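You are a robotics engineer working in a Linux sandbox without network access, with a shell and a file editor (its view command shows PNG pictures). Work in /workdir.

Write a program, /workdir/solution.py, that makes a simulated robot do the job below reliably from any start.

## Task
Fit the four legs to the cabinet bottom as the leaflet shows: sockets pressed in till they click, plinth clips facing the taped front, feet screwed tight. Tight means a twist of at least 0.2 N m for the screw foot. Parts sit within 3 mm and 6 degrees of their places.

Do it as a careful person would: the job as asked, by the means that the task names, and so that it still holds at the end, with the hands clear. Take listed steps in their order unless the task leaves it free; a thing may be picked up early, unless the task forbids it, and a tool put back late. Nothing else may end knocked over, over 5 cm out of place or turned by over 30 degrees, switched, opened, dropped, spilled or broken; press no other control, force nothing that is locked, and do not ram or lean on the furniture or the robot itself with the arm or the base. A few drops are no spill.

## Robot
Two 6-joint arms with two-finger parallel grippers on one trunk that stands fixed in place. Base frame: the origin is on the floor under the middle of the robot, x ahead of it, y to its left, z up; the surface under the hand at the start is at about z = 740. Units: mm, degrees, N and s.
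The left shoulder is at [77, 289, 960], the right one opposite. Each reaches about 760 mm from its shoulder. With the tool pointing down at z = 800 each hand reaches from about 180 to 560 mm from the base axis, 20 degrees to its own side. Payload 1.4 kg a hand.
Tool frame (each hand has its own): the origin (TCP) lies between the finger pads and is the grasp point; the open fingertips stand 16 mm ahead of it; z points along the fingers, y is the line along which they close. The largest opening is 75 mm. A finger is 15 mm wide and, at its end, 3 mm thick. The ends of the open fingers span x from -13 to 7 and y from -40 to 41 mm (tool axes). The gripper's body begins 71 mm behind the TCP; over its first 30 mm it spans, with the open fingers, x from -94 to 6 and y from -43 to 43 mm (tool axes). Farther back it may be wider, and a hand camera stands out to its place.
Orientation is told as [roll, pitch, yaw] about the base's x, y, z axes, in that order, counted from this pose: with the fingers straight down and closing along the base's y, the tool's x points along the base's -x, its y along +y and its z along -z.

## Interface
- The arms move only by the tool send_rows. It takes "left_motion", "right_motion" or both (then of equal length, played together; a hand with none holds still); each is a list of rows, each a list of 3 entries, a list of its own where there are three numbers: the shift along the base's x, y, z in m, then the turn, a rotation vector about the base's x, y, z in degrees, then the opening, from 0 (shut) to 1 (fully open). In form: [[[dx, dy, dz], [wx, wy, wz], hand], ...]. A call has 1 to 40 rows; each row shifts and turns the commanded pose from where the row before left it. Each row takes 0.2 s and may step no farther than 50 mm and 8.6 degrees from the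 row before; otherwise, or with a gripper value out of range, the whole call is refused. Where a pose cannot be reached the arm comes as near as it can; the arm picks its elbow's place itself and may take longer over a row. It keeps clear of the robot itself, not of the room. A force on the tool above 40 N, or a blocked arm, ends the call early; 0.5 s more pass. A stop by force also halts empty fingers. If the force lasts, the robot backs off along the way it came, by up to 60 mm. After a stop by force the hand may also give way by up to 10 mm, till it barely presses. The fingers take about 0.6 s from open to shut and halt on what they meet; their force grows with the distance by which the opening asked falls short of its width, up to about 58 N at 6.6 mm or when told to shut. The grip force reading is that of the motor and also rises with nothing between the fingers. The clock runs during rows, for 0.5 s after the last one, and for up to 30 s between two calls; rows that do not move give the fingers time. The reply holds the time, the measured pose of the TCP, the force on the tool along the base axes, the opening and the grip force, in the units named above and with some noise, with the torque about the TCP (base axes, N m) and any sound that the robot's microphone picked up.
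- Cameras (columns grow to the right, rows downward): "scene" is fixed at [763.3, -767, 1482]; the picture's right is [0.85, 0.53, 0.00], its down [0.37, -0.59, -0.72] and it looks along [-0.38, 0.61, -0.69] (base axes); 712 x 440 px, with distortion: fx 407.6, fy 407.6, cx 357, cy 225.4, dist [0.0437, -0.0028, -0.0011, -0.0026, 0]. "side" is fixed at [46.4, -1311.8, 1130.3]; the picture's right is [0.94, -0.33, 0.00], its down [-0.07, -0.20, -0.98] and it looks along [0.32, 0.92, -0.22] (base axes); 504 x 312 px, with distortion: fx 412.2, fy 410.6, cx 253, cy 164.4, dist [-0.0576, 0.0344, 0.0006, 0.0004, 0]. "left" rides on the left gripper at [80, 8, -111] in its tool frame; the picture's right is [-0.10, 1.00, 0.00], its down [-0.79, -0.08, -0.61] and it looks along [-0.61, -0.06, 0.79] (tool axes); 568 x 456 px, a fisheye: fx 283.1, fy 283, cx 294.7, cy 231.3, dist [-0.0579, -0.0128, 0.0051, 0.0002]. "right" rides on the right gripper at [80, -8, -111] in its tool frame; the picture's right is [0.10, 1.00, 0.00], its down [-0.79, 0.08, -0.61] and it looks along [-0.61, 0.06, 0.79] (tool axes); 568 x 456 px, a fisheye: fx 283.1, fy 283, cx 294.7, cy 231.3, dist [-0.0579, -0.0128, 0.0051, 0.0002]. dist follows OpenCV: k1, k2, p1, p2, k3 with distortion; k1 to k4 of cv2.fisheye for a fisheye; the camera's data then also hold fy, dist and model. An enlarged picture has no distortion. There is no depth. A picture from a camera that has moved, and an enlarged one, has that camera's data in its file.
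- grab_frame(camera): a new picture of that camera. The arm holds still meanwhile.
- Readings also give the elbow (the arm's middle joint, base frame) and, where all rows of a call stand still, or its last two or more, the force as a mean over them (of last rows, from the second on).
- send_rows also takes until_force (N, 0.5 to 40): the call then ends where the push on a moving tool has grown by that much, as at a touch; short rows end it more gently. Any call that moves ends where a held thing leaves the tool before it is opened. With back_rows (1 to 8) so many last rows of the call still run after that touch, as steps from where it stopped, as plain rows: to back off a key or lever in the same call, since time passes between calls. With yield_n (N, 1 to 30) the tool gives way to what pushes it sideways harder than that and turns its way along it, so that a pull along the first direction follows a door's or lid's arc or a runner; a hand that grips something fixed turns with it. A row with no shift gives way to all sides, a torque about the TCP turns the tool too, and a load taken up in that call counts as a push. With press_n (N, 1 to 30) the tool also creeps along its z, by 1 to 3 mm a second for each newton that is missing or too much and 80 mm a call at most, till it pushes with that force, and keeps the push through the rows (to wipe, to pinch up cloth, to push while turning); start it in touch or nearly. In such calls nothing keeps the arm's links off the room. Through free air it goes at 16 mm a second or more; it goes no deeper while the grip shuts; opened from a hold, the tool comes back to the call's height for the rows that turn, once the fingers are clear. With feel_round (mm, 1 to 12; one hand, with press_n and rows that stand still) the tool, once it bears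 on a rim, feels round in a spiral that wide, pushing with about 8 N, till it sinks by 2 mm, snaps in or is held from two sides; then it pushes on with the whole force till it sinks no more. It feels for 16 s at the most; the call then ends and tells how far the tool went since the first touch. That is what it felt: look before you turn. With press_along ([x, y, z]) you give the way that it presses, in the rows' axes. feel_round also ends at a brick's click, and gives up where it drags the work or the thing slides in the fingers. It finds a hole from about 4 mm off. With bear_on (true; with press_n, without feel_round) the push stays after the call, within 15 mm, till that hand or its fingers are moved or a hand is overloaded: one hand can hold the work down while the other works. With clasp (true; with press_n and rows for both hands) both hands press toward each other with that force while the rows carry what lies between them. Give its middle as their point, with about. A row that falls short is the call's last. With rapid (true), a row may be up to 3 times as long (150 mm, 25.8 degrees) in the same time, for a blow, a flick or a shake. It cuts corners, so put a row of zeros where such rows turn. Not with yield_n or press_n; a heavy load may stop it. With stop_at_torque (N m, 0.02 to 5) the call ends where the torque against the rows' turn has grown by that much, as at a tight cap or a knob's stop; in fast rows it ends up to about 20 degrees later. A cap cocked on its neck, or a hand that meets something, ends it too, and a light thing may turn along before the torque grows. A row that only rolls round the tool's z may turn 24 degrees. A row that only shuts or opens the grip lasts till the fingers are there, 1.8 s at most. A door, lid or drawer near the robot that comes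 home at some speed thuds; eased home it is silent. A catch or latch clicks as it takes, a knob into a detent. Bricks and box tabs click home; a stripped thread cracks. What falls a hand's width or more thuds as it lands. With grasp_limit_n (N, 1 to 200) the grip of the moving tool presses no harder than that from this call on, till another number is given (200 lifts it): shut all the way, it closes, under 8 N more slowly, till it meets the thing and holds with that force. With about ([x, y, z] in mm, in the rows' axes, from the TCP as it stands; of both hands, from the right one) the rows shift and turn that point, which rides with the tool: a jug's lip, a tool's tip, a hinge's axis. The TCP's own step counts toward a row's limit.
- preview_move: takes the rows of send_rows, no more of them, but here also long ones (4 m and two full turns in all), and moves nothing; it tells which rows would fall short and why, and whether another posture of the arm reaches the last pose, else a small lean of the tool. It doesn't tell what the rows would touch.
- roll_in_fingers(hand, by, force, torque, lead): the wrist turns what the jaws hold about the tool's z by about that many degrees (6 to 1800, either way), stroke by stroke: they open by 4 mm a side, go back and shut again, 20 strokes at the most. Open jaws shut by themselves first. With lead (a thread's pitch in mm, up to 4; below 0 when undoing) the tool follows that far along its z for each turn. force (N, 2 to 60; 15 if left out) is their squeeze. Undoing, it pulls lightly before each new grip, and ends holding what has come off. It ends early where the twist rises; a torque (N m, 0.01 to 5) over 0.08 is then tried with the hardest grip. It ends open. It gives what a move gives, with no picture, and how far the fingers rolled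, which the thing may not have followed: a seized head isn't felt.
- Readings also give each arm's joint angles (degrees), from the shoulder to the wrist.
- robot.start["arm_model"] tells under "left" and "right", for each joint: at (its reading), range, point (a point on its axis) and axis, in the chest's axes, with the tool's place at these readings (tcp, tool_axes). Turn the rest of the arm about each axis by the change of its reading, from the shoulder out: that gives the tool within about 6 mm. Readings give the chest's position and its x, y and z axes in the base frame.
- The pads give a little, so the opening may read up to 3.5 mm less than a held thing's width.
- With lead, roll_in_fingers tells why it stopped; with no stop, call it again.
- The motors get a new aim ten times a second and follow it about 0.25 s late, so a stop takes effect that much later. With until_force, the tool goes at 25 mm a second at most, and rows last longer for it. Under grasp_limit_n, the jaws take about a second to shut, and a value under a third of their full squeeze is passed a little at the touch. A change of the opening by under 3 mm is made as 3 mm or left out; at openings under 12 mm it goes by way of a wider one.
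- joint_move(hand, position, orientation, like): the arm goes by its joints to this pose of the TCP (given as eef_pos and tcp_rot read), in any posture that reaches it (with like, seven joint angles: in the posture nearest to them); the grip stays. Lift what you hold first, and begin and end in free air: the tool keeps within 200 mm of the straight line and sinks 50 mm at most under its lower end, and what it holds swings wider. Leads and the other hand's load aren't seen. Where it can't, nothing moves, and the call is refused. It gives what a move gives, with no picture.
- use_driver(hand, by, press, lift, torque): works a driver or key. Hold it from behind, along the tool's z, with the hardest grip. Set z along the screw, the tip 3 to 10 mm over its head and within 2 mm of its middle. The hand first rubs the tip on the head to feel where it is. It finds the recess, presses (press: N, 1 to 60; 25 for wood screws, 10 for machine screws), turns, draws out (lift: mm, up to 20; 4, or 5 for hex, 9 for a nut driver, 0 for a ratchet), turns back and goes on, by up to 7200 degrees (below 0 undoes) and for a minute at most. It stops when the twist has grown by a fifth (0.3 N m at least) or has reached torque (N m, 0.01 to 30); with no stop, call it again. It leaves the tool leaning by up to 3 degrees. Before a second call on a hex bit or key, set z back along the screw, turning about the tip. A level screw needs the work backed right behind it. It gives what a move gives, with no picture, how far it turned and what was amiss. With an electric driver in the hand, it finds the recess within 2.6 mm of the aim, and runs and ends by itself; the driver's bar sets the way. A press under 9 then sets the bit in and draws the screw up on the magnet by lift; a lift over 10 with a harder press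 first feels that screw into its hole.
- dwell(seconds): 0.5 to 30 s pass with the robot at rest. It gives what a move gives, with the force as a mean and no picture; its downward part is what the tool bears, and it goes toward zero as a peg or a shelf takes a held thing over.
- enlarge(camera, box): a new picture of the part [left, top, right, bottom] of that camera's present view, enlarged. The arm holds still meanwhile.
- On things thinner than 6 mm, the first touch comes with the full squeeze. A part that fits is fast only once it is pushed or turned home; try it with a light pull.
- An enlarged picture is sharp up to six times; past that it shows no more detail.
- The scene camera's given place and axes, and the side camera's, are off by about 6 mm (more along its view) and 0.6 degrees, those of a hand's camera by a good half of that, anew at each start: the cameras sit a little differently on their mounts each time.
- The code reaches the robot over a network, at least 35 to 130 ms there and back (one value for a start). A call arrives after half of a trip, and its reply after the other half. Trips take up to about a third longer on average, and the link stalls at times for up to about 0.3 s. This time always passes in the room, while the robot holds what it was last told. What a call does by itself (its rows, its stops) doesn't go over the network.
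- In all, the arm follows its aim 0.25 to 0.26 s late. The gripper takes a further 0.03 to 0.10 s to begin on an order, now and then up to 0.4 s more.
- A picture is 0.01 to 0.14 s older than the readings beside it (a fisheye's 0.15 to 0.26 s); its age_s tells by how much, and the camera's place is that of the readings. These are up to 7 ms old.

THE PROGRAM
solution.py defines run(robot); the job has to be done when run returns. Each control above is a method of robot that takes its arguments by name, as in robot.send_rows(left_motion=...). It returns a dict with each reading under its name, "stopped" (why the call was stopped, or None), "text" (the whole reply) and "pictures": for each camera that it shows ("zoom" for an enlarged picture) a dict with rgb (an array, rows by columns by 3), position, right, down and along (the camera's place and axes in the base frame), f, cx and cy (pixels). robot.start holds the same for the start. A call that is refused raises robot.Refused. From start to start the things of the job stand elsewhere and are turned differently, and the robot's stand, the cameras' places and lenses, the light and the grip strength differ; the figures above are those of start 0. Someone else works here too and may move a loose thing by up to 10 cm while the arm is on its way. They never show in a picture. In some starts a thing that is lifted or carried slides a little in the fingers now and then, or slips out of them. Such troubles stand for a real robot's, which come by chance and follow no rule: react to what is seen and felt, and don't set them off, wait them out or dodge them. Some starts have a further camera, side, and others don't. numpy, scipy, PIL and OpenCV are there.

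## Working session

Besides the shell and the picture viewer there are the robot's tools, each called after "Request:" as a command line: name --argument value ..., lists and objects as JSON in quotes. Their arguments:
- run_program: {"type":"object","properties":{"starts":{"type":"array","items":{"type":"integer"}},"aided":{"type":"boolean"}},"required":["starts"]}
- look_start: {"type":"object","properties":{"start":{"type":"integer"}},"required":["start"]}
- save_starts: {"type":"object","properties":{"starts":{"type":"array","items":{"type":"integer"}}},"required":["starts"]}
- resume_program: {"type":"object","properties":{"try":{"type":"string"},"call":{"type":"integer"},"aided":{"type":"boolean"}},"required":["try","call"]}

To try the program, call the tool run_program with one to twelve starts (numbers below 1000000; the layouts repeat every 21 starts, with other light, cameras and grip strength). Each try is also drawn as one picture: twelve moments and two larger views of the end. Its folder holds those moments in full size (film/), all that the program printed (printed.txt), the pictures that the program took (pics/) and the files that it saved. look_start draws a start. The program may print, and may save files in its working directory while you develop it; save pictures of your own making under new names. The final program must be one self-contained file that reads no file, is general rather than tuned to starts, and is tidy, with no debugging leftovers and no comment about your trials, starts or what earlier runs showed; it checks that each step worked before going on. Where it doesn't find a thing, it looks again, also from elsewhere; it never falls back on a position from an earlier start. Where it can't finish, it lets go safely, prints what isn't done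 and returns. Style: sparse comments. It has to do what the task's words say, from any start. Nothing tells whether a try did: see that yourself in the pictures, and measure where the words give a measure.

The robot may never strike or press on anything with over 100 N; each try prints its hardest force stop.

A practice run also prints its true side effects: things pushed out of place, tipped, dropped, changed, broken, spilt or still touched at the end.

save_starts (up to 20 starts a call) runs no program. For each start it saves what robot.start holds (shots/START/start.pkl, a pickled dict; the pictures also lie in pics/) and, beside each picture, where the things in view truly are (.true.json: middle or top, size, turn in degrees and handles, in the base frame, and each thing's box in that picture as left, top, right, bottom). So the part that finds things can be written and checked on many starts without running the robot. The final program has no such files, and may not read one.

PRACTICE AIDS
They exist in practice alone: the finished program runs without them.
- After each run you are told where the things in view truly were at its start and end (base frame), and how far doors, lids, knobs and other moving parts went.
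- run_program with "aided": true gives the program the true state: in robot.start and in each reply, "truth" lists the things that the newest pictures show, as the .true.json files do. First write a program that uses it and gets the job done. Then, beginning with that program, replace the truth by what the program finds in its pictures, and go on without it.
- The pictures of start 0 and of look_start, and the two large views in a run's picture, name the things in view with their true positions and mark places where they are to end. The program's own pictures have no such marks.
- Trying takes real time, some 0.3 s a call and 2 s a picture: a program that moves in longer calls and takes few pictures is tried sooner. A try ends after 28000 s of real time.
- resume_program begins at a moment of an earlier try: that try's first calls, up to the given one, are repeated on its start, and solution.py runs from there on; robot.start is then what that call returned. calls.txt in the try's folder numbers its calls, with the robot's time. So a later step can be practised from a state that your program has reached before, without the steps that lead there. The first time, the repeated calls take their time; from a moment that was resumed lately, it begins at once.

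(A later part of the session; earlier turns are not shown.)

```bash
cd /workdir && cat src/c_vision.py
```

```text
# ---------------------------------------------------------------- pictures

def camera_pose(picture):
    u, _, vt = np.linalg.svd(np.array([picture['right'], picture['down'], picture['along']], float).T)
    return frame(picture['position'], u @ vt)


def ramp(x, lo, hi):
    return np.clip((x - lo) / (hi - lo), 0, 1)


class Body:
    def __init__(self, shape, pose):
        self.shape, self.pose = shape, pose


class View:
    """A picture, the camera's pose, and the bodies that ride with the camera (in its frame)."""

    def __init__(self, picture, pose, gain=(1, 1, 1), riders=()):
        self.pose, self.riders = pose, list(riders)
        self.focal = np.array([picture['f'], picture.get('fy', picture['f'])], float)
        self.centre = np.array([picture['cx'], picture['cy']], float)
        self.model, self.dist = picture.get('model'), picture.get('dist')
        self.raw = np.asarray(picture['rgb'])
        self.size = np.array(self.raw.shape[1::-1])
        self.balance(gain)

    def balance(self, gain):
        self.rgb = cv2.GaussianBlur(self.raw.astype(np.float32), (0, 0), 0.7) * np.float32(gain)
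        red, green, blue = self.rgb[::4, ::4].transpose(2, 0, 1)
        wood = (red > 1.2 * blue + 4) & (red < 1.6 * green) & (red > green)
        self.wood = float(np.percentile(green[wood], 70)) if wood.mean() > 0.03 else 0.65 * float(np.percentile(green, 85))

    def pixels(self, X):
        """Pixels of points given in the camera's frame."""
        if self.model == 'fisheye':
            r = np.hypot(X[..., 0], X[..., 1]) + 1e-9
            a = np.arctan2(r, X[..., 2])
            k, a2 = self.dist, a * a
            u = X[..., :2] * (a * (1 + a2 * (k[0] + a2 * (k[1] + a2 * (k[2] + a2 * k[3])))) / r)[..., None]
        else:
            u = X[..., :2] / np.maximum(X[..., 2:], 1e-3)
        return u * self.focal + self.centre

    def project(self, points):
        """Pixels of base-frame points, and which of them lie in the picture."""
        X = apply(inv(self.pose), points)
        uv = self.pixels(X)
        ahead = X[..., 2] > 0.45 * np.linalg.norm(X, axis=-1)
        return uv, ahead & (uv > 3).all(-1) & (uv < self.size - 4).all(-1)

    def colours(self, uv, image=None):
        uv = uv.astype(np.float32)
        return cv2.remap(self.rgb if image is None else image, uv[..., 0], uv[..., 1], cv2.INTER_LINEAR,
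                         borderMode=cv2.BORDER_REPLICATE)

    def likeness(self, rgb, colour):
        """How well each colour fits the named one, from 0 to 1."""
        red, green, blue = np.moveaxis(rgb, -1, 0)
        warm = (red - blue) / (red + blue + 12)
        light = green / self.wood
        if colour == 'orange':
            return ramp((red - green) / (red + green + 10), 0.22, 0.32)
        if colour == 'yellow':
            return ramp((np.minimum(red, green) - blue) / (green + 10), 0.35, 0.5) * ramp(green / (red + 1), 0.9, 0.98)
        if colour == 'white':
            return ramp(warm, 0.14, 0.07) * ramp(light, 0.75, 1.05)
        if colour == 'grey':
            return ramp(warm, 0.09, 0.03) * ramp(warm, -0.26, -0.17) * ramp(light, 0.12, 0.25) * ramp(light, 1.5, 1.2)
        return np.maximum(ramp(light, 0.3, 0.18), ramp(light, 0.65, 0.45) * ramp(abs(warm), 0.16, 0.09))

    def placed(self, body):
        return self.pose @ body.pose if body in self.riders else body.pose

    def hidden(self, points, bodies, but=None, grow=0.6):
        out = np.zeros(len(points), bool)
        for body in itertools.chain(self.riders, bodies):
            if body is not but:
                back = inv(self.placed(body))
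                out |= body.shape.hides(apply(back, self.pose[:3, 3]), apply(back, points), grow)
        return out


class Edges:
    """The edges of one body as one view should show them, and what the picture has across each."""

    def __init__(self, view, body, others, reach):
        self.view, self.body = view, body
        shape, M = body.shape, view.placed(body)
        eye = apply(inv(M), view.pose[:3, 3])
        sight = unit(eye - shape.points)
        a, b = (sight * shape.normal_a).sum(1), (sight * shape.normal_b).sum(1)
        contour = a * b <= 0
        index = np.flatnonzero(contour | ((np.minimum(a, b) > 0.12) & ~shape.smooth))
        world = apply(M, shape.points[index])
        keep = view.project(world)[1] & ~shape.hides(eye, shape.points[index], -0.25)
        keep[keep] = ~view.hidden(world[keep], others, body)
        index = index[keep]
        self.count = len(index)
        if not self.count:
            return
        self.points = P = shape.points[index]
        outward = unit(np.cross(shape.tangents[index], sight[index]))
        first, second = shape.normal_a[index], shape.normal_b[index]
        facing = second - first * dot(first, second)[:, None] if shape.colour == 'white' else first + second
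        outward *= np.where((outward * facing).sum(1) < 0, -1, 1)[:, None]
        self.outer = contour[index] & ~shape.hides(eye, eye + (P + 0.8 * outward - eye) * 3)
        if shape.colour == 'white':
            self.outer = (second[:, 2] > 0.5) | (self.outer & (first[:, 2] > 0.5))
        self.shiny = ~shape.smooth[index] & np.any([(c > 0) & (c < 0.55) & (n @ M[2, :3] > 0.7)
                                                    for c, n in ((a[index], first), (b[index], second))], 0)
        self.uv, ahead, aside = view.project(apply(M, np.array([P, P + 0.1 * shape.tangents[index], P + 0.1 * outward])))[0]
        along = unit(ahead - self.uv)
        self.normal = along[:, ::-1] * (1, -1)
        self.normal *= np.where(((aside - self.uv) * self.normal).sum(1) < 0, -1, 1)[:, None]
        self.scale = float(np.median(np.linalg.norm(aside - self.uv, axis=1))) * 10
        self.clear = np.minimum(1, np.linalg.norm(ahead - self.uv, axis=1) * 10 * shape.spacing / 2.5)
        self.measure(along, int(np.ceil(reach * self.scale)) + 5)

    def measure(self, along, half):
        view, colour = self.view, self.body.shape.colour
        self.steps = np.arange(-half, half + 1.0)
        line = self.uv[:, None] + self.steps[:, None] * self.normal[:, None]
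        rgb = sum(view.colours(line + k * along[:, None]) for k in (-1, 0, 1)) / 3
        slope = np.gradient(rgb, axis=1)
        like = view.likeness(rgb, colour)
        inside, outside = np.roll(like, 3, 1), np.roll(like, -3, 1)
        size = np.linalg.norm(slope, axis=2) / 1.73
        if colour == 'white':
            size, gate = np.maximum(-slope[..., 2], 0), 0.3 + 0.7 * inside
        else:
            change = ramp(slope.sum(2), -1, 1) if colour == 'black' else 1 - 0.6 * np.minimum(inside, outside)
            gate = np.where(self.outer[:, None], (0.15 + 0.85 * inside) * (0.2 + 0.8 * change),
                            0.6 * np.minimum(inside, outside))
            if colour == 'black':
                gate[self.shiny] = np.maximum(gate, np.where(self.outer[:, None], 0.6, 0.6 * np.maximum(inside, outside)))[self.shiny]
        before, after = np.roll(size, 1, 1), np.roll(size, -1, 1)
        peak = (size > before) & (size >= after) & (abs(self.steps) < half - 2)
        contrast = (size / (2.0 + 0.03 * rgb.mean(2))) ** 2
        self.strength = peak * gate * contrast / (1 + contrast) * (0.7 + 0.3 * size / (size.max(1, keepdims=True) + 1e-6))
        self.place = self.steps + peak * 0.5 * (after - before) / np.maximum(2 * size - before - after, 1e-6)

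    def best_shift(self, reach):
        """The shift in the picture that lays most edges on something."""
        span = reach * self.scale
        step = max(1.0, span / 12)
        grid = np.arange(-span, span + 0.1, step)
        shifts = np.stack(np.meshgrid(grid, grid), -1).reshape(-1, 2)
        width = 2 * int(step + 0.7) + 1
        wide = cv2.blur(cv2.dilate(self.strength.astype(np.float32), np.ones((1, width))), (width, 1))
        columns = np.clip(np.rint(self.normal @ shifts.T - self.steps[0]).astype(int), 0, len(self.steps) - 1)
        votes = self.clear @ np.take_along_axis(wide, columns, 1)
        return shifts[np.argmax(votes * (1 - 0.1 * (shifts ** 2).sum(1) / span ** 2))]

    def match(self, window, shift=(0, 0)):
        expected = self.normal @ shift
        self.window = max(window * self.scale, 1.2)
        merit = self.strength * np.exp(-0.5 * ((self.place - expected[:, None]) / self.window) ** 2)
        pick = (np.arange(self.count), merit.argmax(1))
        self.found = self.place[pick]
        self.weight = self.strength[pick] * (abs(self.found - expected) < 2.5 * self.window) * self.clear

    def linearise(self):
        """Residuals in pixels, and their slopes for steps of the body and of the camera."""
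        view, M = self.view, self.view.placed(self.body)
        world = apply(M, self.points)
        X = apply(inv(view.pose), world)
        uv = view.pixels(np.array([X, X + 0.01 * EX, X + 0.01 * EY, X + 0.01 * EZ]))
        slope = ((uv[1:] - uv[0]) * self.normal).sum(2).T * 100
        residual = ((uv[0] - self.uv) * self.normal).sum(1) - self.found
        if self.body in view.riders:
            return residual, np.c_[slope, np.cross(X - self.body.pose[:3, 3], slope)], None
        slope = slope @ view.pose[:3, :3].T
        return (residual, np.c_[slope, np.cross(world - M[:3, 3], slope)],
                -np.c_[slope, np.cross(world - view.pose[:3, 3], slope)])

    def support(self):
        """The weight of the outline that lies on an edge of the picture, and of the whole outline."""
        near = np.exp(-0.5 * (self.place / max(0.9, 0.45 * self.scale)) ** 2)
        weight = self.clear * self.outer
        return weight @ np.minimum(1, 1.4 * (self.strength * near).max(1)), weight.sum()


def slack(xy, z, lean, yaw):
    """Prior information from the spreads of a pose, in mm and degrees."""
    return np.diag(1 / np.array([xy, xy, z, lean * DEG, lean * DEG, yaw * DEG]) ** 2)


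def slack_along(R, shifts, turns):
    """The same, for spreads along and about the axes of R."""
    axes = np.kron(np.eye(2), R)
    return axes @ np.diag(1 / np.r_[shifts, np.array(turns) * DEG] ** 2) @ axes.T


def fit(views, targets, loose, others=(), reach=5.0, finest=0.4):
    """Moves the loose bodies and views so that the targets' edges lie on those of the pictures.

    loose maps each to its prior information. Returns each target's share of outline found,
    and the information of all that moved.
    """
    index = {thing: slice(6 * i, 6 * i + 6) for i, thing in enumerate(loose)}
    first = {thing: thing.pose for thing in loose}
    riders = {body for view in views for body in view.riders}
    blockers = [body for body in dict.fromkeys([*targets, *others]) if body not in riders]
    windows = [reach * 0.4]
    while windows[-1] > finest * 1.01:
        windows.append(max(finest, windows[-1] * 0.55))
    for stage, window in enumerate(windows + [finest]):
        span = reach * 1.3 if stage == 0 else window * 2.5
        sets = [Edges(view, body, blockers, span) for view in views for body in targets
                if body in view.riders or body not in riders]
        sets = [edges for edges in sets if edges.count > 5]
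        for edges in sets:
            edges.match(window, edges.best_shift(reach) if stage == 0 and reach > 1.5 else (0, 0))
        for step in range(4):
            H, g = np.zeros((6 * len(loose),) * 2), np.zeros(6 * len(loose))
            for thing, prior in loose.items():
                H[index[thing], index[thing]] = prior
                g[index[thing]] = prior @ offset(first[thing], thing.pose)
            for edges in sets:
                residual, by_body, by_view = edges.linearise()
                width = edges.window * (4 if step == 0 and stage == 0 else 0.6)
                weight = edges.weight / (1 + (residual / width) ** 2) / (0.5 * edges.window) ** 2
                slopes = [(index[t], J) for t, J in ((edges.body, by_body), (edges.view, by_view))
                          if t in loose and J is not None]
                for rows, A in slopes:
                    g[rows] += A.T @ (weight * residual)
                    for columns, B in slopes:
                        H[rows, columns] += A.T @ (weight[:, None] * B)
            change = -np.linalg.solve(H, g)
            for thing in loose:
                thing.pose = nudge(thing.pose, change[index[thing]])
    shares = {}
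    for body in targets:
        found, whole = np.sum([(0, 0)] + [edges.support() for edges in sets if edges.body is body], 0)
        shares[body] = found / (whole + 4)
    return shares, {thing: H[rows, rows] for thing, rows in index.items()}
```

```bash
cd /workdir && cat src/d_arm.py
```

```text
# ---------------------------------------------------------------- the arms

FULL_OPENING = 75.0
FINGERS = {side: finger_shape([side]) for side in (-1, 1)}
PALM = palm_shape()
PANEL = panel_shape()
JOINTS = [0, 1, 3, 4, 5, 6]


class Chain:
    """Kinematics of one arm as its motors tell them."""

    def __init__(self, model, chest):
        self.rest = np.array(model['at'])[JOINTS] * DEG
        self.limits = np.array(model['range'])[JOINTS] * DEG
        self.points = np.array(model['point'])[JOINTS] + chest
        self.axes = unit(np.array(model['axis'])[JOINTS])
        u, _, vt = np.linalg.svd(np.array(model['tool_axes']).T)
        self.tool = frame(np.array(model['tcp']) + chest, u @ vt)
        P, A = self.points, self.axes
        wrist = P[5] + A[5] * ((P[4] - P[5]) @ A[5])
        self.wrist = apply(inv(self.tool), wrist)
        self.base = P[0]
        self.shoulder = (norm((P[1] - P[0])[:2]), P[1][2])
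        self.links = (norm(P[2] - P[1]), norm(P[3] - P[2]), norm(wrist - P[3]))
        self.signs, self.zero = np.ones(6), np.zeros(6)
        at_rest = self.solve(self.tool)[0]
        self.signs = np.sign(np.diag(self.solve(np.array([self.forward(self.rest + 0.01 * e) for e in np.eye(6)]))[0] - at_rest))
        self.zero = self.rest - self.signs * at_rest

    def forward(self, q, joints=False):
        M, points, axes = np.eye(4), [], []
        for p, a, angle in zip(self.points, self.axes, q - self.rest):
            points.append(M[:3, :3] @ p + M[:3, 3])
            axes.append(M[:3, :3] @ a)
            R = rot(a * angle)
            M = M @ frame(p - R @ p, R)
        return (M @ self.tool, np.array(points), np.array(axes)) if joints else M @ self.tool

    def solve(self, M):
        """Joint angles for a stack of poses, and the reach in mm that each leaves unused."""
        x, z = M[..., :3, 0], M[..., :3, 2]
        wrist = M[..., :3, :3] @ self.wrist + M[..., :3, 3]
        d = wrist - self.base
        swing = np.arctan2(d[..., 1], d[..., 0])
        out = np.stack([np.cos(swing), np.sin(swing), 0 * swing], -1)
        across = np.cross(EZ, out)
        pitch = np.arctan2(dot(z, out), z[..., 2]) % (2 * np.pi)
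        upper, fore, drop = self.links
        r = dot(d, out) - self.shoulder[0] - drop * np.sin(pitch)
        h = wrist[..., 2] - self.shoulder[1] - drop * np.cos(pitch)
        span = np.hypot(r, h)
        elbow = np.arccos(np.clip((span ** 2 - upper ** 2 - fore ** 2) / (2 * upper * fore), -1, 1))
        lift = np.arctan2(r, h) - np.arctan2(fore * np.sin(elbow), upper + fore * np.cos(elbow))
        hinge = unit(np.cross(across, z))
        roll = np.arctan2(dot(np.cross(hinge, x), z), dot(hinge, x))
        angles = np.stack([swing, lift, elbow, pitch - lift - elbow, np.arcsin(np.clip(dot(z, across), -1, 1)), roll], -1)
        return self.zero + self.signs * angles, upper + fore - span


class Arm:
    """One arm with its camera. Poses are true ones, through a calibration against the panel."""

    SPREADS = np.r_[30, 30, 8, np.array([1.0, 1.0, 5.0]) * DEG,            # base
                    0.8, 0.8, 0.8, np.full(3, 0.5 * DEG),                  # camera
                    np.array([0.1, 1.5, 1.5, 4, 3, 5]) * DEG,              # joint zeros
                    np.array([0.08, 0.08, 0.5, 0.5]) * DEG,                # sag per N m
                    np.array([0.04, 0.05, 0.05]) * DEG, 1.5, 1.5, 1.5]     # play, link lengths
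    PLAY = np.array([0.14, 0.05, 0.05]) * DEG
    STIFFNESS = np.array([80.0, 80, 80, 10, 10, 10])
    FRICTION = np.array([0.12, 0.42, 0.2, 0.26, 0.26, 0.22]) * DEG
    MOST_LAG = np.array([0.6, 1.5, 1.5, 1.5, 1.0, 1.0]) * DEG
    LOOSE_JOINTS = [0, 4, 5]
    MARGINS = np.array([3, 3, 3, 2.5, 12, 4]) * DEG

    def __init__(self, link, name):
        self.link, self.name = link, name
        self.side = 1 if name == 'left' else -1
        self.chain = Chain(link.reply['arm_model'][name], np.array(link.reply['chest position']))
        self.camera = inv(self.reading()) @ camera_pose(link.reply['pictures'][name])
        self.errors = np.zeros(len(self.SPREADS))
        self.gain = np.ones(3)
        self.q = self.command = self.chain.solve(self.reading())[0]
        self.lag, self.heading = np.zeros(6), np.zeros(6)
        self.play = np.zeros(3)
        self.sights = []
        self.opening = self.width()
        self.load = None

    def reading(self):
        reply = self.link.reply
        R = Rotation.from_euler('xyz', reply[self.name + '_tcp_rot'], degrees=True).as_matrix()
        return frame(reply[self.name + '_eef_pos'], R @ TOOL_DOWN)

    def width(self):
        return self.link.reply[self.name + '_gripper_width']

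    def force(self):
        return np.array(self.link.reply[self.name + '_ft_force'])

    def torque(self):
        return np.array(self.link.reply[self.name + '_ft_torque'])

    def track(self, q):
        self.play = self.play_after(q)
        self.q = q

    def play_after(self, q):
        return np.clip(self.play + (q - self.q)[self.LOOSE_JOINTS] / self.PLAY, -1, 1)

    def true_camera(self, reading, play, errors=None):
        e = self.errors if errors is None else errors
        q = self.chain.solve(reading)[0]
        M, P, A = self.chain.forward(q, True)
        weights = np.array([14, 10, 8, 9]) / 1000
        centres = np.array([(P[1] + P[2]) / 2, (P[2] + P[3]) / 2, (P[3] + P[4]) / 2, apply(M, (-30, 0, -110))])
        moments = [A[j] @ np.cross(weights[j - 1:] @ (centres[j - 1:] - P[j]), -EZ) for j in range(1, 5)]
        q = q + e[12:18]
        q[1:5] += e[18:22] * (moments - np.array([10, 5, 0, 0]))
        q[self.LOOSE_JOINTS] += (e[22:25] - self.PLAY) * play
        stretch = frame(e[25:28] @ unit(P[2:5] - P[1:4]))
        C = stretch @ self.chain.forward(q) @ inv(M) @ reading @ self.camera @ frame(e[6:9], rot(e[9:12]))
        return self.base_error(e) @ C

    @staticmethod
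    def base_error(e):
        middle = np.array([450, 0, PANEL_Z])
        return frame(middle + e[:3], rot(e[3:6])) @ frame(-middle)

    def pose(self):
        return self.true_camera(self.reading(), self.play) @ inv(self.camera)

    def reading_for(self, M, play=None):
        """What the motors have to read for the tool to be truly at M."""
        reading = self.chain.forward(self.joints_for(M)[0])
        for _ in range(3):
            now = self.play_after(self.chain.solve(reading)[0]) if play is None else play
            reading = nudge(reading, offset(self.true_camera(reading, now) @ inv(self.camera), M))
        return reading

    def joints_for(self, M):
        """Joint readings for a stack of true poses, and how far in mm each is from the arm's limits."""
        e = self.errors
        flange = inv(self.base_error(e)) @ M @ self.camera @ inv(self.camera @ frame(e[6:9], rot(e[9:12])))
        q, spare = self.chain.solve(flange)
        q = q - e[12:18]
        room = np.minimum(q - self.chain.limits[:, 0], self.chain.limits[:, 1] - q) - self.MARGINS
        return q, np.minimum(spare - 6, 2 * room.min(-1) / DEG)

    def pose_at(self, q):
        e = self.errors
        return (self.base_error(e) @ self.chain.forward(q + e[12:18]) @ self.camera @ frame(e[6:9], rot(e[9:12]))
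                @ inv(self.camera))

    def calibrate(self, view, information):
        """Takes in where the camera truly was for this view."""
        spread = np.linalg.inv(information) + np.linalg.inv(slack(0.25, 0.25, 0.05, 0.05))
        self.sights.append((view.reading, view.play, view.pose, np.linalg.cholesky(np.linalg.inv(spread)).T))

        def misses(x):
            return np.concatenate([L @ offset(self.true_camera(reading, play, x * self.SPREADS), C)
                                   for reading, play, C, L in self.sights])

        x = self.errors / self.SPREADS
        for _ in range(2):
            r = misses(x)
            J = np.array([misses(x + 1e-3 * e) - r for e in np.eye(len(x))]).T * 1e3
            weight = np.ones(len(r))
            for _ in range(4):
                step = -np.linalg.solve(J.T @ (weight[:, None] * J) + np.eye(len(x)), J.T @ (weight * r) + x)
                weight = np.repeat(1 / (1 + ((r + J @ step).reshape(-1, 6) ** 2).mean(1) / 9), 6)
            x = x + step
        self.errors = x * self.SPREADS

    def find_fingers(self, views):
        """Corrects the camera's place on the hand from how the open fingers show."""
        hand = Body(finger_shape((-1, 1), FULL_OPENING), inv(self.camera))
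        for view in views:
            view.riders = [hand, Body(PALM, hand.pose)]
        fit(views, [hand], {hand: slack(6, 8, 0.05, 0.05)}, reach=8)
        self.camera = inv(hand.pose)
        for view in views:
            view.riders = self.riders()

    def riders(self):
        back = inv(self.camera)
        bodies = [Body(FINGERS[side], back @ frame((0, side * self.width() / 2, 0))) for side in (-1, 1)]
        return bodies + [Body(PALM, back)] + ([self.load] if self.load else [])

    def look(self, points=None, margin=10):
        """A new view: the whole picture, or the part with these points enlarged."""
        pose = self.true_camera(self.reading(), self.play)
        if points is None:
            picture = self.link.call('grab_frame', camera=self.name)['pictures'][self.name]
        else:
            whole = self.link.whole[self.name]
            uv = whole.pixels(apply(inv(pose), points))
            half = min(max(np.ptp(uv, axis=0).max() / 2 + margin, 48), 150)
            middle = np.clip((uv.min(0) + uv.max(0)) / 2, half, whole.size - half - 1)
            corners = np.rint(np.r_[middle - half, middle + half]).astype(int)
            picture = self.link.call('enlarge', camera=self.name, box=corners.tolist())['pictures']['zoom']
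        view = View(picture, pose, self.gain, self.riders())
        view.reading, view.play = self.reading(), self.play
        return view

    def drive(self, path, wait=2, **options):
        """Commands these joint angles, one a row."""
        steps = []
        for q in path:
            step = offset(self.chain.forward(self.command), self.chain.forward(q))
            count = int(max(norm(step[:3]) / 48, norm(step[3:]) / (8.3 * DEG))) + 1
            steps += [step / count] * count
            self.command = q
        steps += [np.zeros(6)] * wait
        grip = float(np.clip(self.opening / FULL_OPENING, 0, 1))
        for start in range(0, len(steps), 40):
            rows = [[(step[:3] / 1000).tolist(), (step[3:] / DEG).tolist(), grip] for step in steps[start:start + 40]]
            reply = self.link.call('send_rows', **{self.name + '_motion': rows}, **options)
            if reply['stopped']:
                break
        q = self.chain.solve(self.reading())[0]
        if len(path) > 2:
            self.track(q - (path[-1] - path[-3]))
        self.track(q)
        if reply['stopped']:
            self.command, self.lag, self.heading = self.q, np.zeros(6), np.zeros(6)
        return reply

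    def follow(self, path, wait=2, free=True, **options):
        """Moves freely through these joint readings, leading each joint by its friction."""
        commands, before = [], self.q
        for q in path:
            heading = np.clip(self.heading + (q - before) / (0.08 * DEG), -1, 1)
            self.lag = self.lag + self.FRICTION * (heading - self.heading)
            self.heading, before = heading, q
            commands.append(q + self.lag)
        reply = self.drive(commands, wait, **options)
        if free:
            self.lag = np.clip(self.command - self.q, -self.MOST_LAG, self.MOST_LAG)
        return reply

    def sweep(self, path, pace=1.0, **options):
        """Follows a list of joint readings smoothly."""
        path = np.array([self.q] + list(path))
        dense = np.vstack([np.linspace(a, b, 8, endpoint=False) for a, b in zip(path, path[1:])] + [path[-1:]])
        poses = [self.chain.forward(q) for q in dense]
        gaps = [offset(a, b) for a, b in zip(poses, poses[1:])]
        length = np.r_[0, np.cumsum([max(norm(g[:3]) / 32, norm(g[3:]) / (6.5 * DEG), 1e-6) for g in gaps])] / pace
        count = int(length[-1]) + 3
        speed = np.minimum(1, np.minimum(np.arange(count) + 1, count - np.arange(count)) / 2.5)
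        marks = np.cumsum(speed) / speed.sum() * length[-1]
        return self.follow(np.array([np.interp(marks, length, column) for column in dense.T]).T, **options)

    def line(self, M, speed):
        start = self.chain.forward(self.q)
        step = offset(start, self.reading_for(M))
        count = int(max(norm(step[:3]) / speed, norm(step[3:]) / (5 * DEG))) + 1
        return self.chain.solve(np.array([nudge(start, step * (i + 1) / count) for i in range(count)]))[0]

    def glide(self, M, speed=12.0, **options):
        """Moves the tool straight to M, at about speed mm a row."""
        return self.follow(self.line(M, speed), **options)

    def jacobian(self, point):
        """How a point of the tool moves, and the tool turns, with each joint."""
        M, P, A = self.chain.forward(self.q, True)
        return np.c_[np.cross(A, apply(M, point) - P), A].T

    def settle(self, M, point=(0, 0, 0), within=0.5, height=1.5, tries=8):
        """Corrects until this point of the tool is where M has it; returns what is left."""
        for attempt in range(tries + 1):
            now = self.pose()
            miss, twist = apply(M, point) - apply(now, point), offset(now, M)[3:]
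            straight = norm(twist) < 0.8 * DEG
            if attempt == tries or (norm(miss[:2]) < within and abs(miss[2]) < height and straight):
                return miss
            J = self.jacobian(point)
            step = np.r_[np.linalg.solve(J[:3, :3], miss), 0, 0, 0] if straight else np.linalg.solve(J, np.r_[miss, twist])
            step[abs(step) * np.linalg.norm(J[:3] + 100 * J[3:], axis=0) < 0.25] = 0
            self.follow([self.q + step])

    def bear(self, force, point, torque=(0, 0, 0), q=None, rows=4, wait=2):
        """Leads the joints by as much as makes this point of the tool push with a force (N) and a torque (N m)."""
        lead = self.jacobian(point).T @ np.r_[np.asarray(force) / 1000, torque] / self.STIFFNESS
        goal = (self.q if q is None else q) + self.lag + lead
        return self.drive(np.linspace(self.command, goal, rows + 1)[1:], wait)

    def grip(self, width, wait=3, **options):
        self.opening = width
        return self.drive([], wait, **options)


class Link:
    """The robot, with its newest readings."""

    def __init__(self, robot):
        self.robot, self.reply = robot, robot.start
        self.whole = {name: View(robot.start['pictures'][name], np.eye(4)) for name in HANDS}

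    def call(self, name, **arguments):
        reply = getattr(self.robot, name)(**arguments)
        if 'left_eef_pos' in reply:
            self.reply = reply
        return reply


# ---------------------------------------------------------------- the panel

def white_gain(rgb):
    white = np.median(rgb.reshape(-1, 3), 0) + 1e-3
    return white[1] / white


def plan_view(view, colour, points, bodies=()):
    """How well the colour fits at each of a grid of points; nan where it can't be seen."""
    uv, seen = view.project(points)
    values = view.likeness(view.colours(uv), colour)
    seen &= view.colours(uv).max(-1) > 6
    seen[seen] = ~view.hidden(points[seen], bodies, grow=2)
    return np.where(seen, values, np.nan)


def find_panel(view):
    """The panel's rough pose: a white rectangle with yellow tape along one short side."""
    cell = 5.0
    xs, ys = np.arange(100, 900, cell), np.arange(-450, 450, cell)
    grid = np.stack([*np.meshgrid(xs, ys), np.full((len(ys), len(xs)), PANEL_Z)], -1)
    yellow = np.nan_to_num(plan_view(view, 'yellow', grid)).astype(np.float32)
    white = np.nan_to_num(plan_view(view, 'white', grid) + yellow - 0.5).astype(np.float32)
    patch = np.stack(np.meshgrid(*[np.arange(-48, 49) * cell] * 2), -1)
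    best = (0, None)
    for yaw, size in itertools.product(np.arange(0, 360, 4) * DEG, (0.92, 1.0, 1.08)):
        x, y = np.moveaxis(patch @ rot(EZ * yaw)[:2, :2] / size, -1, 0)
        out = np.maximum(abs(x) - 132, abs(y) - 150)
        outline = (out < 0) * (0.3 + 0.7 * (out > -25)) - 1.0 * ((out > 3) & (out < 25))
        tape = 3.0 * ((abs(x) < 55) & (abs(y + 132) < 18))
        score = cv2.filter2D(white, -1, np.float32(outline)) + cv2.filter2D(yellow, -1, np.float32(tape))
        row, column = np.unravel_index(score.argmax(), score.shape)
        if score[row, column] > best[0]:
            best = (score[row, column], level(xs[column], ys[row], PANEL_Z, yaw))
    return best[1]


def sight_panel(view, panel, others=(), rough=False):
    """Corrects the view's pose from the panel's edges; returns the share found and the information."""
    start, best = view.pose, (0, view.pose, None)
    for reach in ((40, 20, 60) if rough else (0, 15, 40)):
        view.pose = start
        if reach:
            fit([view], [panel], {view: slack(12, 12, 4, 4)}, others, reach, 2.5)
        shares, information = fit([view], [panel], {view: slack(15, 15, 5, 5)}, others, 6)
        if shares[panel] > best[0]:
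            best = (shares[panel], view.pose, information[view])
        if best[0] > 0.8:
            break
    view.pose = best[1]
    return best[0], best[2]


def panel_poses(arm, panel, count):
    """Postures, as unlike each other as may be, from which the camera sees most of the panel."""
    rng = np.random.default_rng(0)
    middle = panel.pose[:3, 3]
    marks = apply(panel.pose, PANEL.points[::6])
    probe, options = arm.link.whole[arm.name], []
    probe.riders = arm.riders()
    for _ in range(1500):
        p = middle + rng.uniform((-220, -160, 130), (80, 160, 210)) + EY * arm.side * 70
        M = tool_pose(p, rng.uniform(-130, 130) * DEG, rng.uniform(-25, 55) * DEG) @ turn(EX, rng.uniform(-12, 12) * DEG)
        q, room = arm.joints_for(M)
        probe.pose = M @ arm.camera
        if room < 8 or probe.pose[2, 3] < PANEL_Z + 150 or p[0] < 300 or arm.side * p[1] < -40:
            continue
        uv, seen = probe.project(marks)
        if (seen & (uv[:, 1] > 15) & ~probe.hidden(marks, ())).mean() > 0.7:
            options.append(q)
    chosen = [arm.q]
    while options and len(chosen) <= count:
        gaps = np.linalg.norm((np.array(options)[:, None] - chosen) * (0.7, 1, 1, 1, 1, 0.6), axis=2).min(1)
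        chosen.append(options.pop(int(gaps.argmax())))
    tour = [chosen.pop(0)]
    while chosen:
        tour.append(chosen.pop(int(np.argmin([abs(q - tour[-1]).max() for q in chosen]))))
    return tour[1:]
```

```bash
cd /workdir && cat src/devlog.py src/e3.py src/e5.py src/e6.py tools/dev.py tools/recal.py tools/mont.py
```

```text
import pickle, time
LOG = []
_call = Link.call
def _logged(self, name, **kw):
    t = time.time(); r = _call(self, name, **kw)
    LOG.append((name, kw, {k: v for k, v in r.items() if k != 'pictures'}, time.time() - t)); return r
Link.call = _logged
np.set_printoptions(precision=2, suppress=True, linewidth=200)
_f = open('dev.txt', 'w')
def say(*a): print(*a, file=_f, flush=True)
def save(**kw): pickle.dump(dict(log=LOG, **kw), open('log.pkl', 'wb'))
def thin(v):
    return dict(raw=v.raw, pose=v.pose, focal=v.focal, centre=v.centre, model=v.model, dist=v.dist, reading=v.reading, play=v.play)
def devboot(robot, s):
    D = pickle.load(open('/workdir/runs/006_start%d/cal.pkl' % s, 'rb'))
    class F: start = D['start']
    link = Link(F); arms = {h: Arm(link, h) for h in HANDS}; link.robot = robot; link.reply = robot.start
    for h, a in arms.items():
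        for k, v in D['arms'][h].items(): setattr(a, k, v)
        a.q = a.command = a.chain.solve(a.reading())[0]; a.opening = a.width()
    return link, arms, Body(PANEL, D['panel'])
def show(d): return np.round(np.r_[d[:3], d[3:] / DEG], 2)
def extra(r): return ' | '.join(l for l in r['text'].split('\n') if not l.startswith(('left_', 'right_', 'chest', 't:', 'truth', 'left joints', 'right joints')))

def overlay(view,bodies,others=(),scale=1,gamma=0.7):
    im=(255*(view.raw[:,:,::-1]/255.)**gamma).astype(np.uint8)
    im=cv2.resize(im,None,fx=scale,fy=scale,interpolation=cv2.INTER_CUBIC)
    for b in bodies:
        e=Edges(view,b,[o for o in list(bodies)+list(others) if o not in view.riders],1)
        for u,o in zip(e.uv,e.outer) if e.count else ():
            x,y=np.rint((u+.5)*scale-.5).astype(int); im[max(y,0):y+2,max(x,0):x+2]=(0,255,0) if o else (255,0,255)
    return im
SNAP=[0]
def snap(tag,view,bodies,others=()):
    SNAP[0]+=1; cv2.imwrite('s%03d_%s.jpg'%(SNAP[0],tag),overlay(view,bodies,others,1 if view.model!='fisheye' else 1.5))
def run(robot):
    link = Link(robot); arms = {h: Arm(link, h) for h in HANDS}; out = {h: [] for h in HANDS}
    def hop(arm, q):
        path = np.linspace(arm.q, q, 9)[1:]
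        low = min(min(M[2, 3], (M @ arm.camera)[2, 3]) for M in map(arm.pose_at, path))
        if low < 880:
            mid = arm.joints_for(tool_pose((380, arm.side * 200, 960), -arm.side * .3, .15))[0]; path = [mid, q]
        r = arm.sweep(path, wait=3)
        if r['stopped']: say('stopped', r['stopped'])
    def park(arm): hop(arm, arm.joints_for(tool_pose((290, arm.side * 420, 980), arm.side * .4, .1))[0])
    for a in arms.values(): a.opening = 75; park(a)
    panel = None
    for arm in arms.values():
        hop(arm, arm.joints_for(tool_pose((440, arm.side * 90, 990), -arm.side * 30 * DEG, 15 * DEG))[0])
        v = arm.look(); b = v.raw[..., 2]
        v.balance(white_gain(v.raw[b >= np.percentile(b, 92)]))
        P = find_panel(v)
        if panel is None: panel = Body(PANEL, P)
        v.pose = panel.pose @ inv(P) @ v.pose
        share, H = sight_panel(v, panel, rough=True)
        G = apply(panel.pose, np.stack([*np.meshgrid(np.arange(-80, 81, 20), np.arange(-100, 101, 20)), np.zeros((11, 9))], -1))
        uv, seen = v.project(G); seen[seen] = ~v.hidden(G[seen], ())
        arm.gain = white_gain(v.colours(uv, v.raw)[seen].astype(float))
        say(arm.name, 'first', share, P[:3, 3], yaw_of(P) / DEG, arm.gain)
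        arm.calibrate(v, H); out[arm.name].append(('cal', thin(v), share, H))
        for q in panel_poses(arm, panel, 11):
            hop(arm, q); v = arm.look(); p0 = v.pose
            share, H = sight_panel(v, panel)
            d = offset(p0 @ inv(arm.camera), v.pose @ inv(arm.camera))
            say((q / DEG).round(), '%.2f' % share, d[:3], d[3:] / DEG)
            if share > .7: arm.calibrate(v, H)
            out[arm.name].append(('cal', thin(v), share, H))
        dx, dy = panel.pose[:2, 3] - (480, 0)
        for x, y, z, hd, t in ((430, 190, 930, 55, 15), (330, 320, 940, 0, 0), (420, 470, 930, -50, 15), (530, 400, 910, -15, 32), (540, 250, 910, 15, 32)):
            M = tool_pose((x + .7 * dx, arm.side * y + dy, z), arm.side * hd * DEG, t * DEG)
            while arm.joints_for(M)[1] < 5: M = frame((-10, 0, 0)) @ M
            hop(arm, arm.joints_for(M)[0]); out[arm.name].append(('survey', thin(arm.look()), 0, None))
        park(arm)
    save(out=out, panel=panel.pose, arms={h: dict(errors=a.errors, gain=a.gain, mount=a.mount) for h, a in arms.items()}, start={k: v for k, v in robot.start.items()})
SOCKET = socket_shape()
def run(robot):
    link, arms, panel = devboot(robot, 0); a = arms['left']; W = panel.pose @ inv(level(453, 1, 758, 175 * DEG))
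    def go(M): return a.sweep([a.joints_for(M)[0]])
    def st(tag, r=None):
        L = inv(P.pose) @ a.pose() @ a.camera @ a.load.pose
        say(tag, 't%.1f' % link.reply['t'], show(offset(level(*leg, 0, yaw), L)), 'F', np.array(link.reply.get('left_mean force', a.force())), 'w', a.width(), extra(r) if r else '')
    for xy, leg, tilt in (((452, 367), (92, -104), 0), ((549, 382), (-92, -104), 30)):
        part = Body(SOCKET, W @ level(*xy, 761, -81 * DEG))
        G = tool_pose((0, 0, 21 if tilt == 0 else 18), 90 * DEG, tilt * DEG) @ frame((3, 0, 0))
        a.opening = 56; go(raised(part.pose @ G, 120)); a.glide(raised(part.pose @ G, 45))
        v = a.look(apply(part.pose, SOCKET.corners)); p0 = part.pose
        sh, _ = fit([v], [part], {part: slack(5, 1, 1, 10)}, reach=6); say('seen', sh[part], show(offset(p0, part.pose))); snap('see', v, [part])
        M = part.pose @ G; a.glide(raised(M, 8)); say(a.settle(raised(M, 8), within=1), link.reply['t']); a.glide(M, 5); say('at', show(offset(a.pose(), M)))
        p = a.pose(); r = a.grip(0, 5); say('grip', a.width(), link.reply['left_grip_force'], show(offset(p, a.pose())), extra(r))
        a.load = Body(SOCKET, inv(a.pose() @ a.camera) @ part.pose)
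        a.glide(raised(M, 80)); P = Body(PANEL, panel.pose)
        yaw = min((0, np.pi), key=lambda y: abs(wrap(yaw_of(panel.pose @ level(*leg, 0, y) @ G) + (90 if tilt else 70) * DEG - np.pi)) * (1 if tilt == 0 else 1))
        opts = [(a.joints_for(panel.pose @ level(*leg, 0, y) @ G)[1], y) for y in (0, np.pi)]; say(opts); yaw = max(opts)[1]
        def goal(h): return P.pose @ level(*leg, h, yaw) @ inv(a.camera @ a.load.pose)
        go(goal(90)); a.glide(goal(25))
        v = a.look(apply(a.pose() @ a.camera @ a.load.pose, SOCKET.corners)); p0 = a.load.pose
        sh, _ = fit([v], [a.load], {a.load: slack_along(inv(a.camera)[:3, :3], (2, 1, 2), (1.5, 4, 1.5))}, reach=4)
        say('held', sh[a.load], show(offset(a.camera @ p0, a.camera @ a.load.pose))); snap('held', v, [a.load] + v.riders[:2])
        point = (a.camera @ a.load.pose @ (0, 0, -10, 1))[:3]
        a.glide(goal(16), 5); say(a.settle(goal(15), point), link.reply['t'])
        v = a.look(); sh, _ = fit([v], [P], {P: slack(3, 1, .2, .5)}, reach=4); say('panel', sh[P], show(offset(panel.pose, P.pose))); snap('panel', v, [P, a.load])
        say(a.settle(goal(13), point), link.reply['t']); st('hover')
        lag = a.lag
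        for h in (10, 7, 3): r = a.glide(goal(h), 2); st('dn%d' % h, r)
        for F in (4, 8, 12, 16, 20, 25, 30):
            r = a.bear((0, 0, -F), point); st('F%d' % F, r)
            if r['stopped'] or 'click' in r['text']: break
        r = a.bear((0, 0, -2), point); st('relax', r)
        v = a.look(apply(a.pose() @ a.camera @ a.load.pose, SOCKET.corners)); snap('after', v, [a.load])
        a.bear((0, 0, 0), point); p = a.pose(); a.grip(56); a.load = None; say('open', show(offset(p, a.pose()))); a.glide(raised(p, 60))
        done = Body(SOCKET, P.pose @ level(*leg, 0, yaw)); p0 = done.pose; v = a.look(apply(p0, SOCKET.corners))
        sh, _ = fit([v], [done], {done: slack(2, 5, 3, 3)}, reach=6); say('done', sh[done], show(offset(p0, done.pose))); snap('done', v, [done])
        a.glide(raised(p, 130))
    save()
SOCKET, TUBE, CLIP, FOOT = socket_shape(), tube_shape(), clip_shape(), foot_shape()
def run(robot):
    link, arms, panel = devboot(robot, 0); W = panel.pose @ inv(level(453, 1, 758, 175 * DEG)); leg = (92, -104)
    def go(a, M): return a.sweep([a.joints_for(M)[0]])
    def park(a): go(a, tool_pose((290, a.side * 420, 980), a.side * .4, .1))
    def mean(a): return np.array(link.reply.get(a.name + '_mean force', a.force()))
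    def pick(a, part, G, opening, yaw=10):
        a.opening = opening; go(a, raised(part.pose @ G, 130)); a.glide(raised(part.pose @ G, 55))
        v = a.look(apply(part.pose, part.shape.corners)); p0 = part.pose
        sh, _ = fit([v], [part], {part: slack(5, 1, 1, yaw)}, reach=6); say('seen', sh[part], show(offset(p0, part.pose))); snap('see', v, [part])
        M = frame(part.pose[:3, 3] - p0[:3, 3]) @ p0 @ G if part.shape is not CLIP else part.pose @ G
        a.glide(raised(M, 10)); say(a.settle(raised(M, 10), within=1), link.reply['t']); a.glide(M, 5); say('at', show(offset(a.pose(), M)))
        p = a.pose(); r = a.grip(0, 5); say('grip', a.width(), show(offset(p, a.pose())), extra(r))
        a.load = Body(part.shape, inv(a.pose() @ a.camera) @ part.pose); a.glide(frame((M[0, 3], M[1, 3], 960), M[:3, :3]), 20)
    def held(a, yaw=1.5):
        v = a.look(apply(a.pose() @ a.camera @ a.load.pose, a.load.shape.corners)); p0 = a.load.pose
        sh, _ = fit([v], [a.load], {a.load: slack_along(inv(a.camera)[:3, :3], (2, 1, 2), (1.5, 4, yaw))}, reach=4)
        say('held', sh[a.load], show(offset(a.camera @ p0, a.camera @ a.load.pose))); snap('held', v, [a.load] + v.riders[:2])
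    def target(a, body, others=()):
        v = a.look(apply(body.pose, body.shape.corners)); p0 = body.pose
        sh, _ = fit([v], [body], {body: slack(3, 1, .3, 2)}, others, reach=4); say('target', sh[body], show(offset(p0, body.pose))); snap('target', v, [body, a.load], others)
    def st(tag, a, T, r=None):
        say(tag, 't%.1f' % link.reply['t'], show(offset(T, a.pose() @ a.camera @ a.load.pose)), 'F', mean(a), a.torque(), 'w', a.width(), extra(r) if r else '')
    def release(a, w):
        a.bear((0, 0, 0), (0, 0, 0)); p = a.pose(); a.grip(w); a.load = None; say('open', show(offset(p, a.pose()))); return p
    park(arms['left'])
    sock = Body(SOCKET, panel.pose @ level(*leg, 0))
    a = arms['right']; part = Body(TUBE, W @ level(432, -347, 749, -41 * DEG))
    G = tool_pose((0, 0, 66), 34 * DEG, 25 * DEG) @ frame((3, 0, 0)); pick(a, part, G, 55)
    k = max(range(6), key=lambda k: a.joints_for(sock.pose @ level(0, 0, 40, k * 60 * DEG) @ G)[1])
    def goal(h): return sock.pose @ level(0, 0, h, k * 60 * DEG) @ inv(a.camera @ a.load.pose)
    go(a, goal(110)); a.glide(goal(50)); held(a, 5); target(a, sock); point = (a.camera @ a.load.pose)[:3, 3]
    T = sock.pose @ level(0, 0, 3, k * 60 * DEG)
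    a.glide(goal(33), 5); say(a.settle(goal(32), point), link.reply['t']); st('hover', a, T)
    for h in (27, 22, 12, 3, -2): r = a.glide(goal(h), 3, free=False); st('dn%d' % h, a, T, r)
    for F in (4, 8, 12, 16):
        r = a.bear((0, 0, -F), point); st('F%d' % F, a, T, r)
    a.bear((0, 0, -1), point); st('relax', a, T); p = release(a, 55); a.glide(raised(p, 70))
    tube = Body(TUBE, T); v = a.look(apply(T, TUBE.corners)); sh, _ = fit([v], [tube], {tube: slack(2, 5, 2, 3)}, [sock], reach=5)
    say('done', sh[tube], show(offset(T, tube.pose))); snap('done', v, [tube, sock]); a.glide(raised(p, 130)); park(a)
    a = arms['left']; part = Body(CLIP, W @ level(373, 258, 749, -81 * DEG) @ frame((0, 6, 0)))
    G = tool_pose((0, 0, 18), 90 * DEG, 0) @ frame((3, 0, 0)); pick(a, part, G, 60)
    def goal(h): return frame(apply(tube.pose, (0, 0, h)), panel.pose[:3, :3]) @ inv(a.camera @ a.load.pose)
    go(a, goal(160)); a.glide(goal(118)); held(a, 5); target(a, tube, [sock]); point = (a.camera @ a.load.pose)[:3, 3]
    T = goal(24) @ a.camera @ a.load.pose
    a.glide(goal(102), 5); say(a.settle(goal(101), point), link.reply['t']); st('hover', a, T)
    for h in (92, 82, 76, 70, 55, 40, 24, 20): r = a.glide(goal(h), 4, free=False); st('dn%d' % h, a, T, r)
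    for F in (4, 8):
        r = a.bear((0, 0, -F), point); st('F%d' % F, a, T, r)
    a.bear((0, 0, -1), point); st('relax', a, T); p = release(a, 60); a.glide(raised(p, 90))
    clip = Body(CLIP, T); v = a.look(apply(T, CLIP.corners)); sh, _ = fit([v], [clip], {clip: slack(2, 10, 2, 5)}, [sock, tube], reach=5)
    say('done', sh[clip], show(offset(T, clip.pose))); snap('done', v, [clip], [tube, sock]); a.glide(raised(p, 150)); park(a)
    a = arms['right']; part = Body(FOOT, W @ level(504, -322, 749, 0))
    G = tool_pose((0, 0, 43), -3 * DEG, 25 * DEG) @ frame((3, 0, 0)); pick(a, part, G, 75, .1)
    def goal(h, yaw=80): return frame(apply(tube.pose, (0, 0, h)), rot(EZ * yaw * DEG)) @ inv(a.camera @ a.load.pose)
    go(a, goal(150)); a.glide(goal(115)); held(a, .1); target(a, tube, [sock, clip]); point = (a.camera @ a.load.pose)[:3, 3]
    T = goal(78, 0) @ a.camera @ a.load.pose
    a.glide(goal(102), 5); say(a.settle(goal(101), point), link.reply['t']); st('hover', a, T)
    for h in (95, 91, 87): r = a.glide(goal(h), 3, free=False); st('dn%d' % h, a, T, r)
    r = a.bear((0, 0, -4), point); st('F4', a, T, r)
    save(load=a.load.pose, tube=tube.pose, lag=a.lag, command=a.command)
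import sys,glob,json,pickle,time
sys.path.insert(0,'/workdir/tools')
from mont import mont
for _f in sorted(glob.glob('/workdir/src/[a-z]_*.py')): exec(compile(open(_f).read(),_f,'exec'))
np.set_printoptions(precision=2,suppress=True,linewidth=200)
def loadpic(f):
    p=json.load(open(f[:-4]+'.json')); p['rgb']=cv2.imread(f)[:,:,::-1].copy(); return p
def overlay(view,bodies,others=(),scale=1,gamma=0.7,crop=None):
    im=(255*(view.raw[:,:,::-1]/255.)**gamma).astype(np.uint8)
    im=cv2.resize(im,None,fx=scale,fy=scale,interpolation=cv2.INTER_CUBIC); alluv=[]
    for b in bodies:
        e=Edges(view,b,[o for o in list(bodies)+list(others) if o not in view.riders],1)
        if e.count:
            alluv.append(e.uv)
            for u,o in zip(e.uv,e.outer):
                x,y=np.rint((u+.5)*scale-.5).astype(int); im[max(y,0):y+2,max(x,0):x+2]=(0,255,0) if o else (255,0,255)
    if crop and alluv:
        u=np.vstack(alluv)*scale; c=(u.min(0)+u.max(0))/2; r=max((u.max(0)-u.min(0)).max()*.6,30)
        im=cv2.warpAffine(im,np.array([[crop/2/r,0,crop/2-c[0]*crop/2/r],[0,crop/2/r,crop/2-c[1]*crop/2/r]]),(crop,crop),flags=cv2.INTER_LINEAR)
    return im
def truth(s):
    th={}
    for f in glob.glob(f'/workdir/shots/{s%21}/pics/*.true.json'):
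        for t in json.load(open(f))['things']: th[(t['name'],tuple(t['centre']))]=t
    return list(th.values())
class Fake:
    def __init__(self,start): self.start=start
def offline(run):
    D=pickle.load(open(run+'/log.pkl','rb')); D.update(pickle.load(open(run+'/cal.pkl','rb'))); link=Link(Fake(D['start'])); arms={h:Arm(link,h) for h in HANDS}
    for h,a in arms.items():
        for k,v in D['arms'][h].items(): setattr(a,k,v)
    return D,link,arms
def thick(t,arm,w=75):
    p=dict(rgb=t['raw'],f=t['focal'][0],fy=t['focal'][1],cx=t['centre'][0],cy=t['centre'][1],model=t['model'],dist=t['dist'])
    back=inv(arm.camera)
    v=View(p,t['pose'],arm.gain,[Body(FINGERS[s],back@frame((0,s*w/2,0))) for s in(-1,1)]+[Body(PALM,back)]); v.reading,v.play=t['reading'],t['play']; return v
def truepanel(s):
    t=[t for t in truth(s) if 'panel' in t['name']][0]; return level(*t['centre'][:2],758,t['turn']*DEG if 'turn' in t else t['yaw']*DEG)
exec(open('/workdir/tools/dev.py').read())
for s in map(int,sys.argv[1:]):
    D=pickle.load(open(f'runs/006_start{s}/log.pkl','rb')); link=Link(Fake(D['start'])); pan=Body(PANEL,D['panel']); out={}
    for h in HANDS:
        a=Arm(link,h); a.gain=D['arms'][h]['gain']; vs=[thick(t,a) for k,t,_,_ in D['out'][h][:12]]; shs=[]
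        for i,v in enumerate(vs):
            if i in (0,3): a.find_fingers(vs[:i+1])
            v.riders=a.riders()
            if i: v.pose=a.true_camera(v.reading,v.play)
            sh,H=sight_panel(v,pan); shs.append(sh)
            if sh>.78: a.calibrate(v,H)
        ms=[offset(a.true_camera(r,p)@inv(a.camera),C@inv(a.camera)) for r,p,C,L in a.sights]
        print(s,h,len(ms),np.linalg.norm(np.array(ms)[:,:3],axis=1).round(1),a.errors[6:9])
        out[h]=dict(errors=a.errors,gain=a.gain,camera=a.camera,sights=a.sights)
    st=D['start']; pickle.dump(dict(arms=out,panel=D['panel'],start=st),open(f'runs/006_start{s}/cal.pkl','wb'))
import sys,cv2,numpy as np
def mont(files,cols,out,scale=1.0):
    ims=[cv2.imread(f) if isinstance(f,str) else f for f in files]
    ims=[i for i in ims if i is not None]
    ims=[cv2.resize(i,None,fx=scale,fy=scale,interpolation=cv2.INTER_CUBIC if scale>1 else cv2.INTER_AREA) for i in ims]
    h=max(i.shape[0] for i in ims); w=max(i.shape[1] for i in ims)
    rows=(len(ims)+cols-1)//cols
    M=np.zeros((rows*h,cols*w,3),np.uint8)
    for k,i in enumerate(ims):
        M[k//cols*h:k//cols*h+i.shape[0],k%cols*w:k%cols*w+i.shape[1]]=i
    cv2.imwrite(out,M)
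if __name__=='__main__':
    mont(sys.argv[4:],int(sys.argv[2]),sys.argv[1],float(sys.argv[3]))
```

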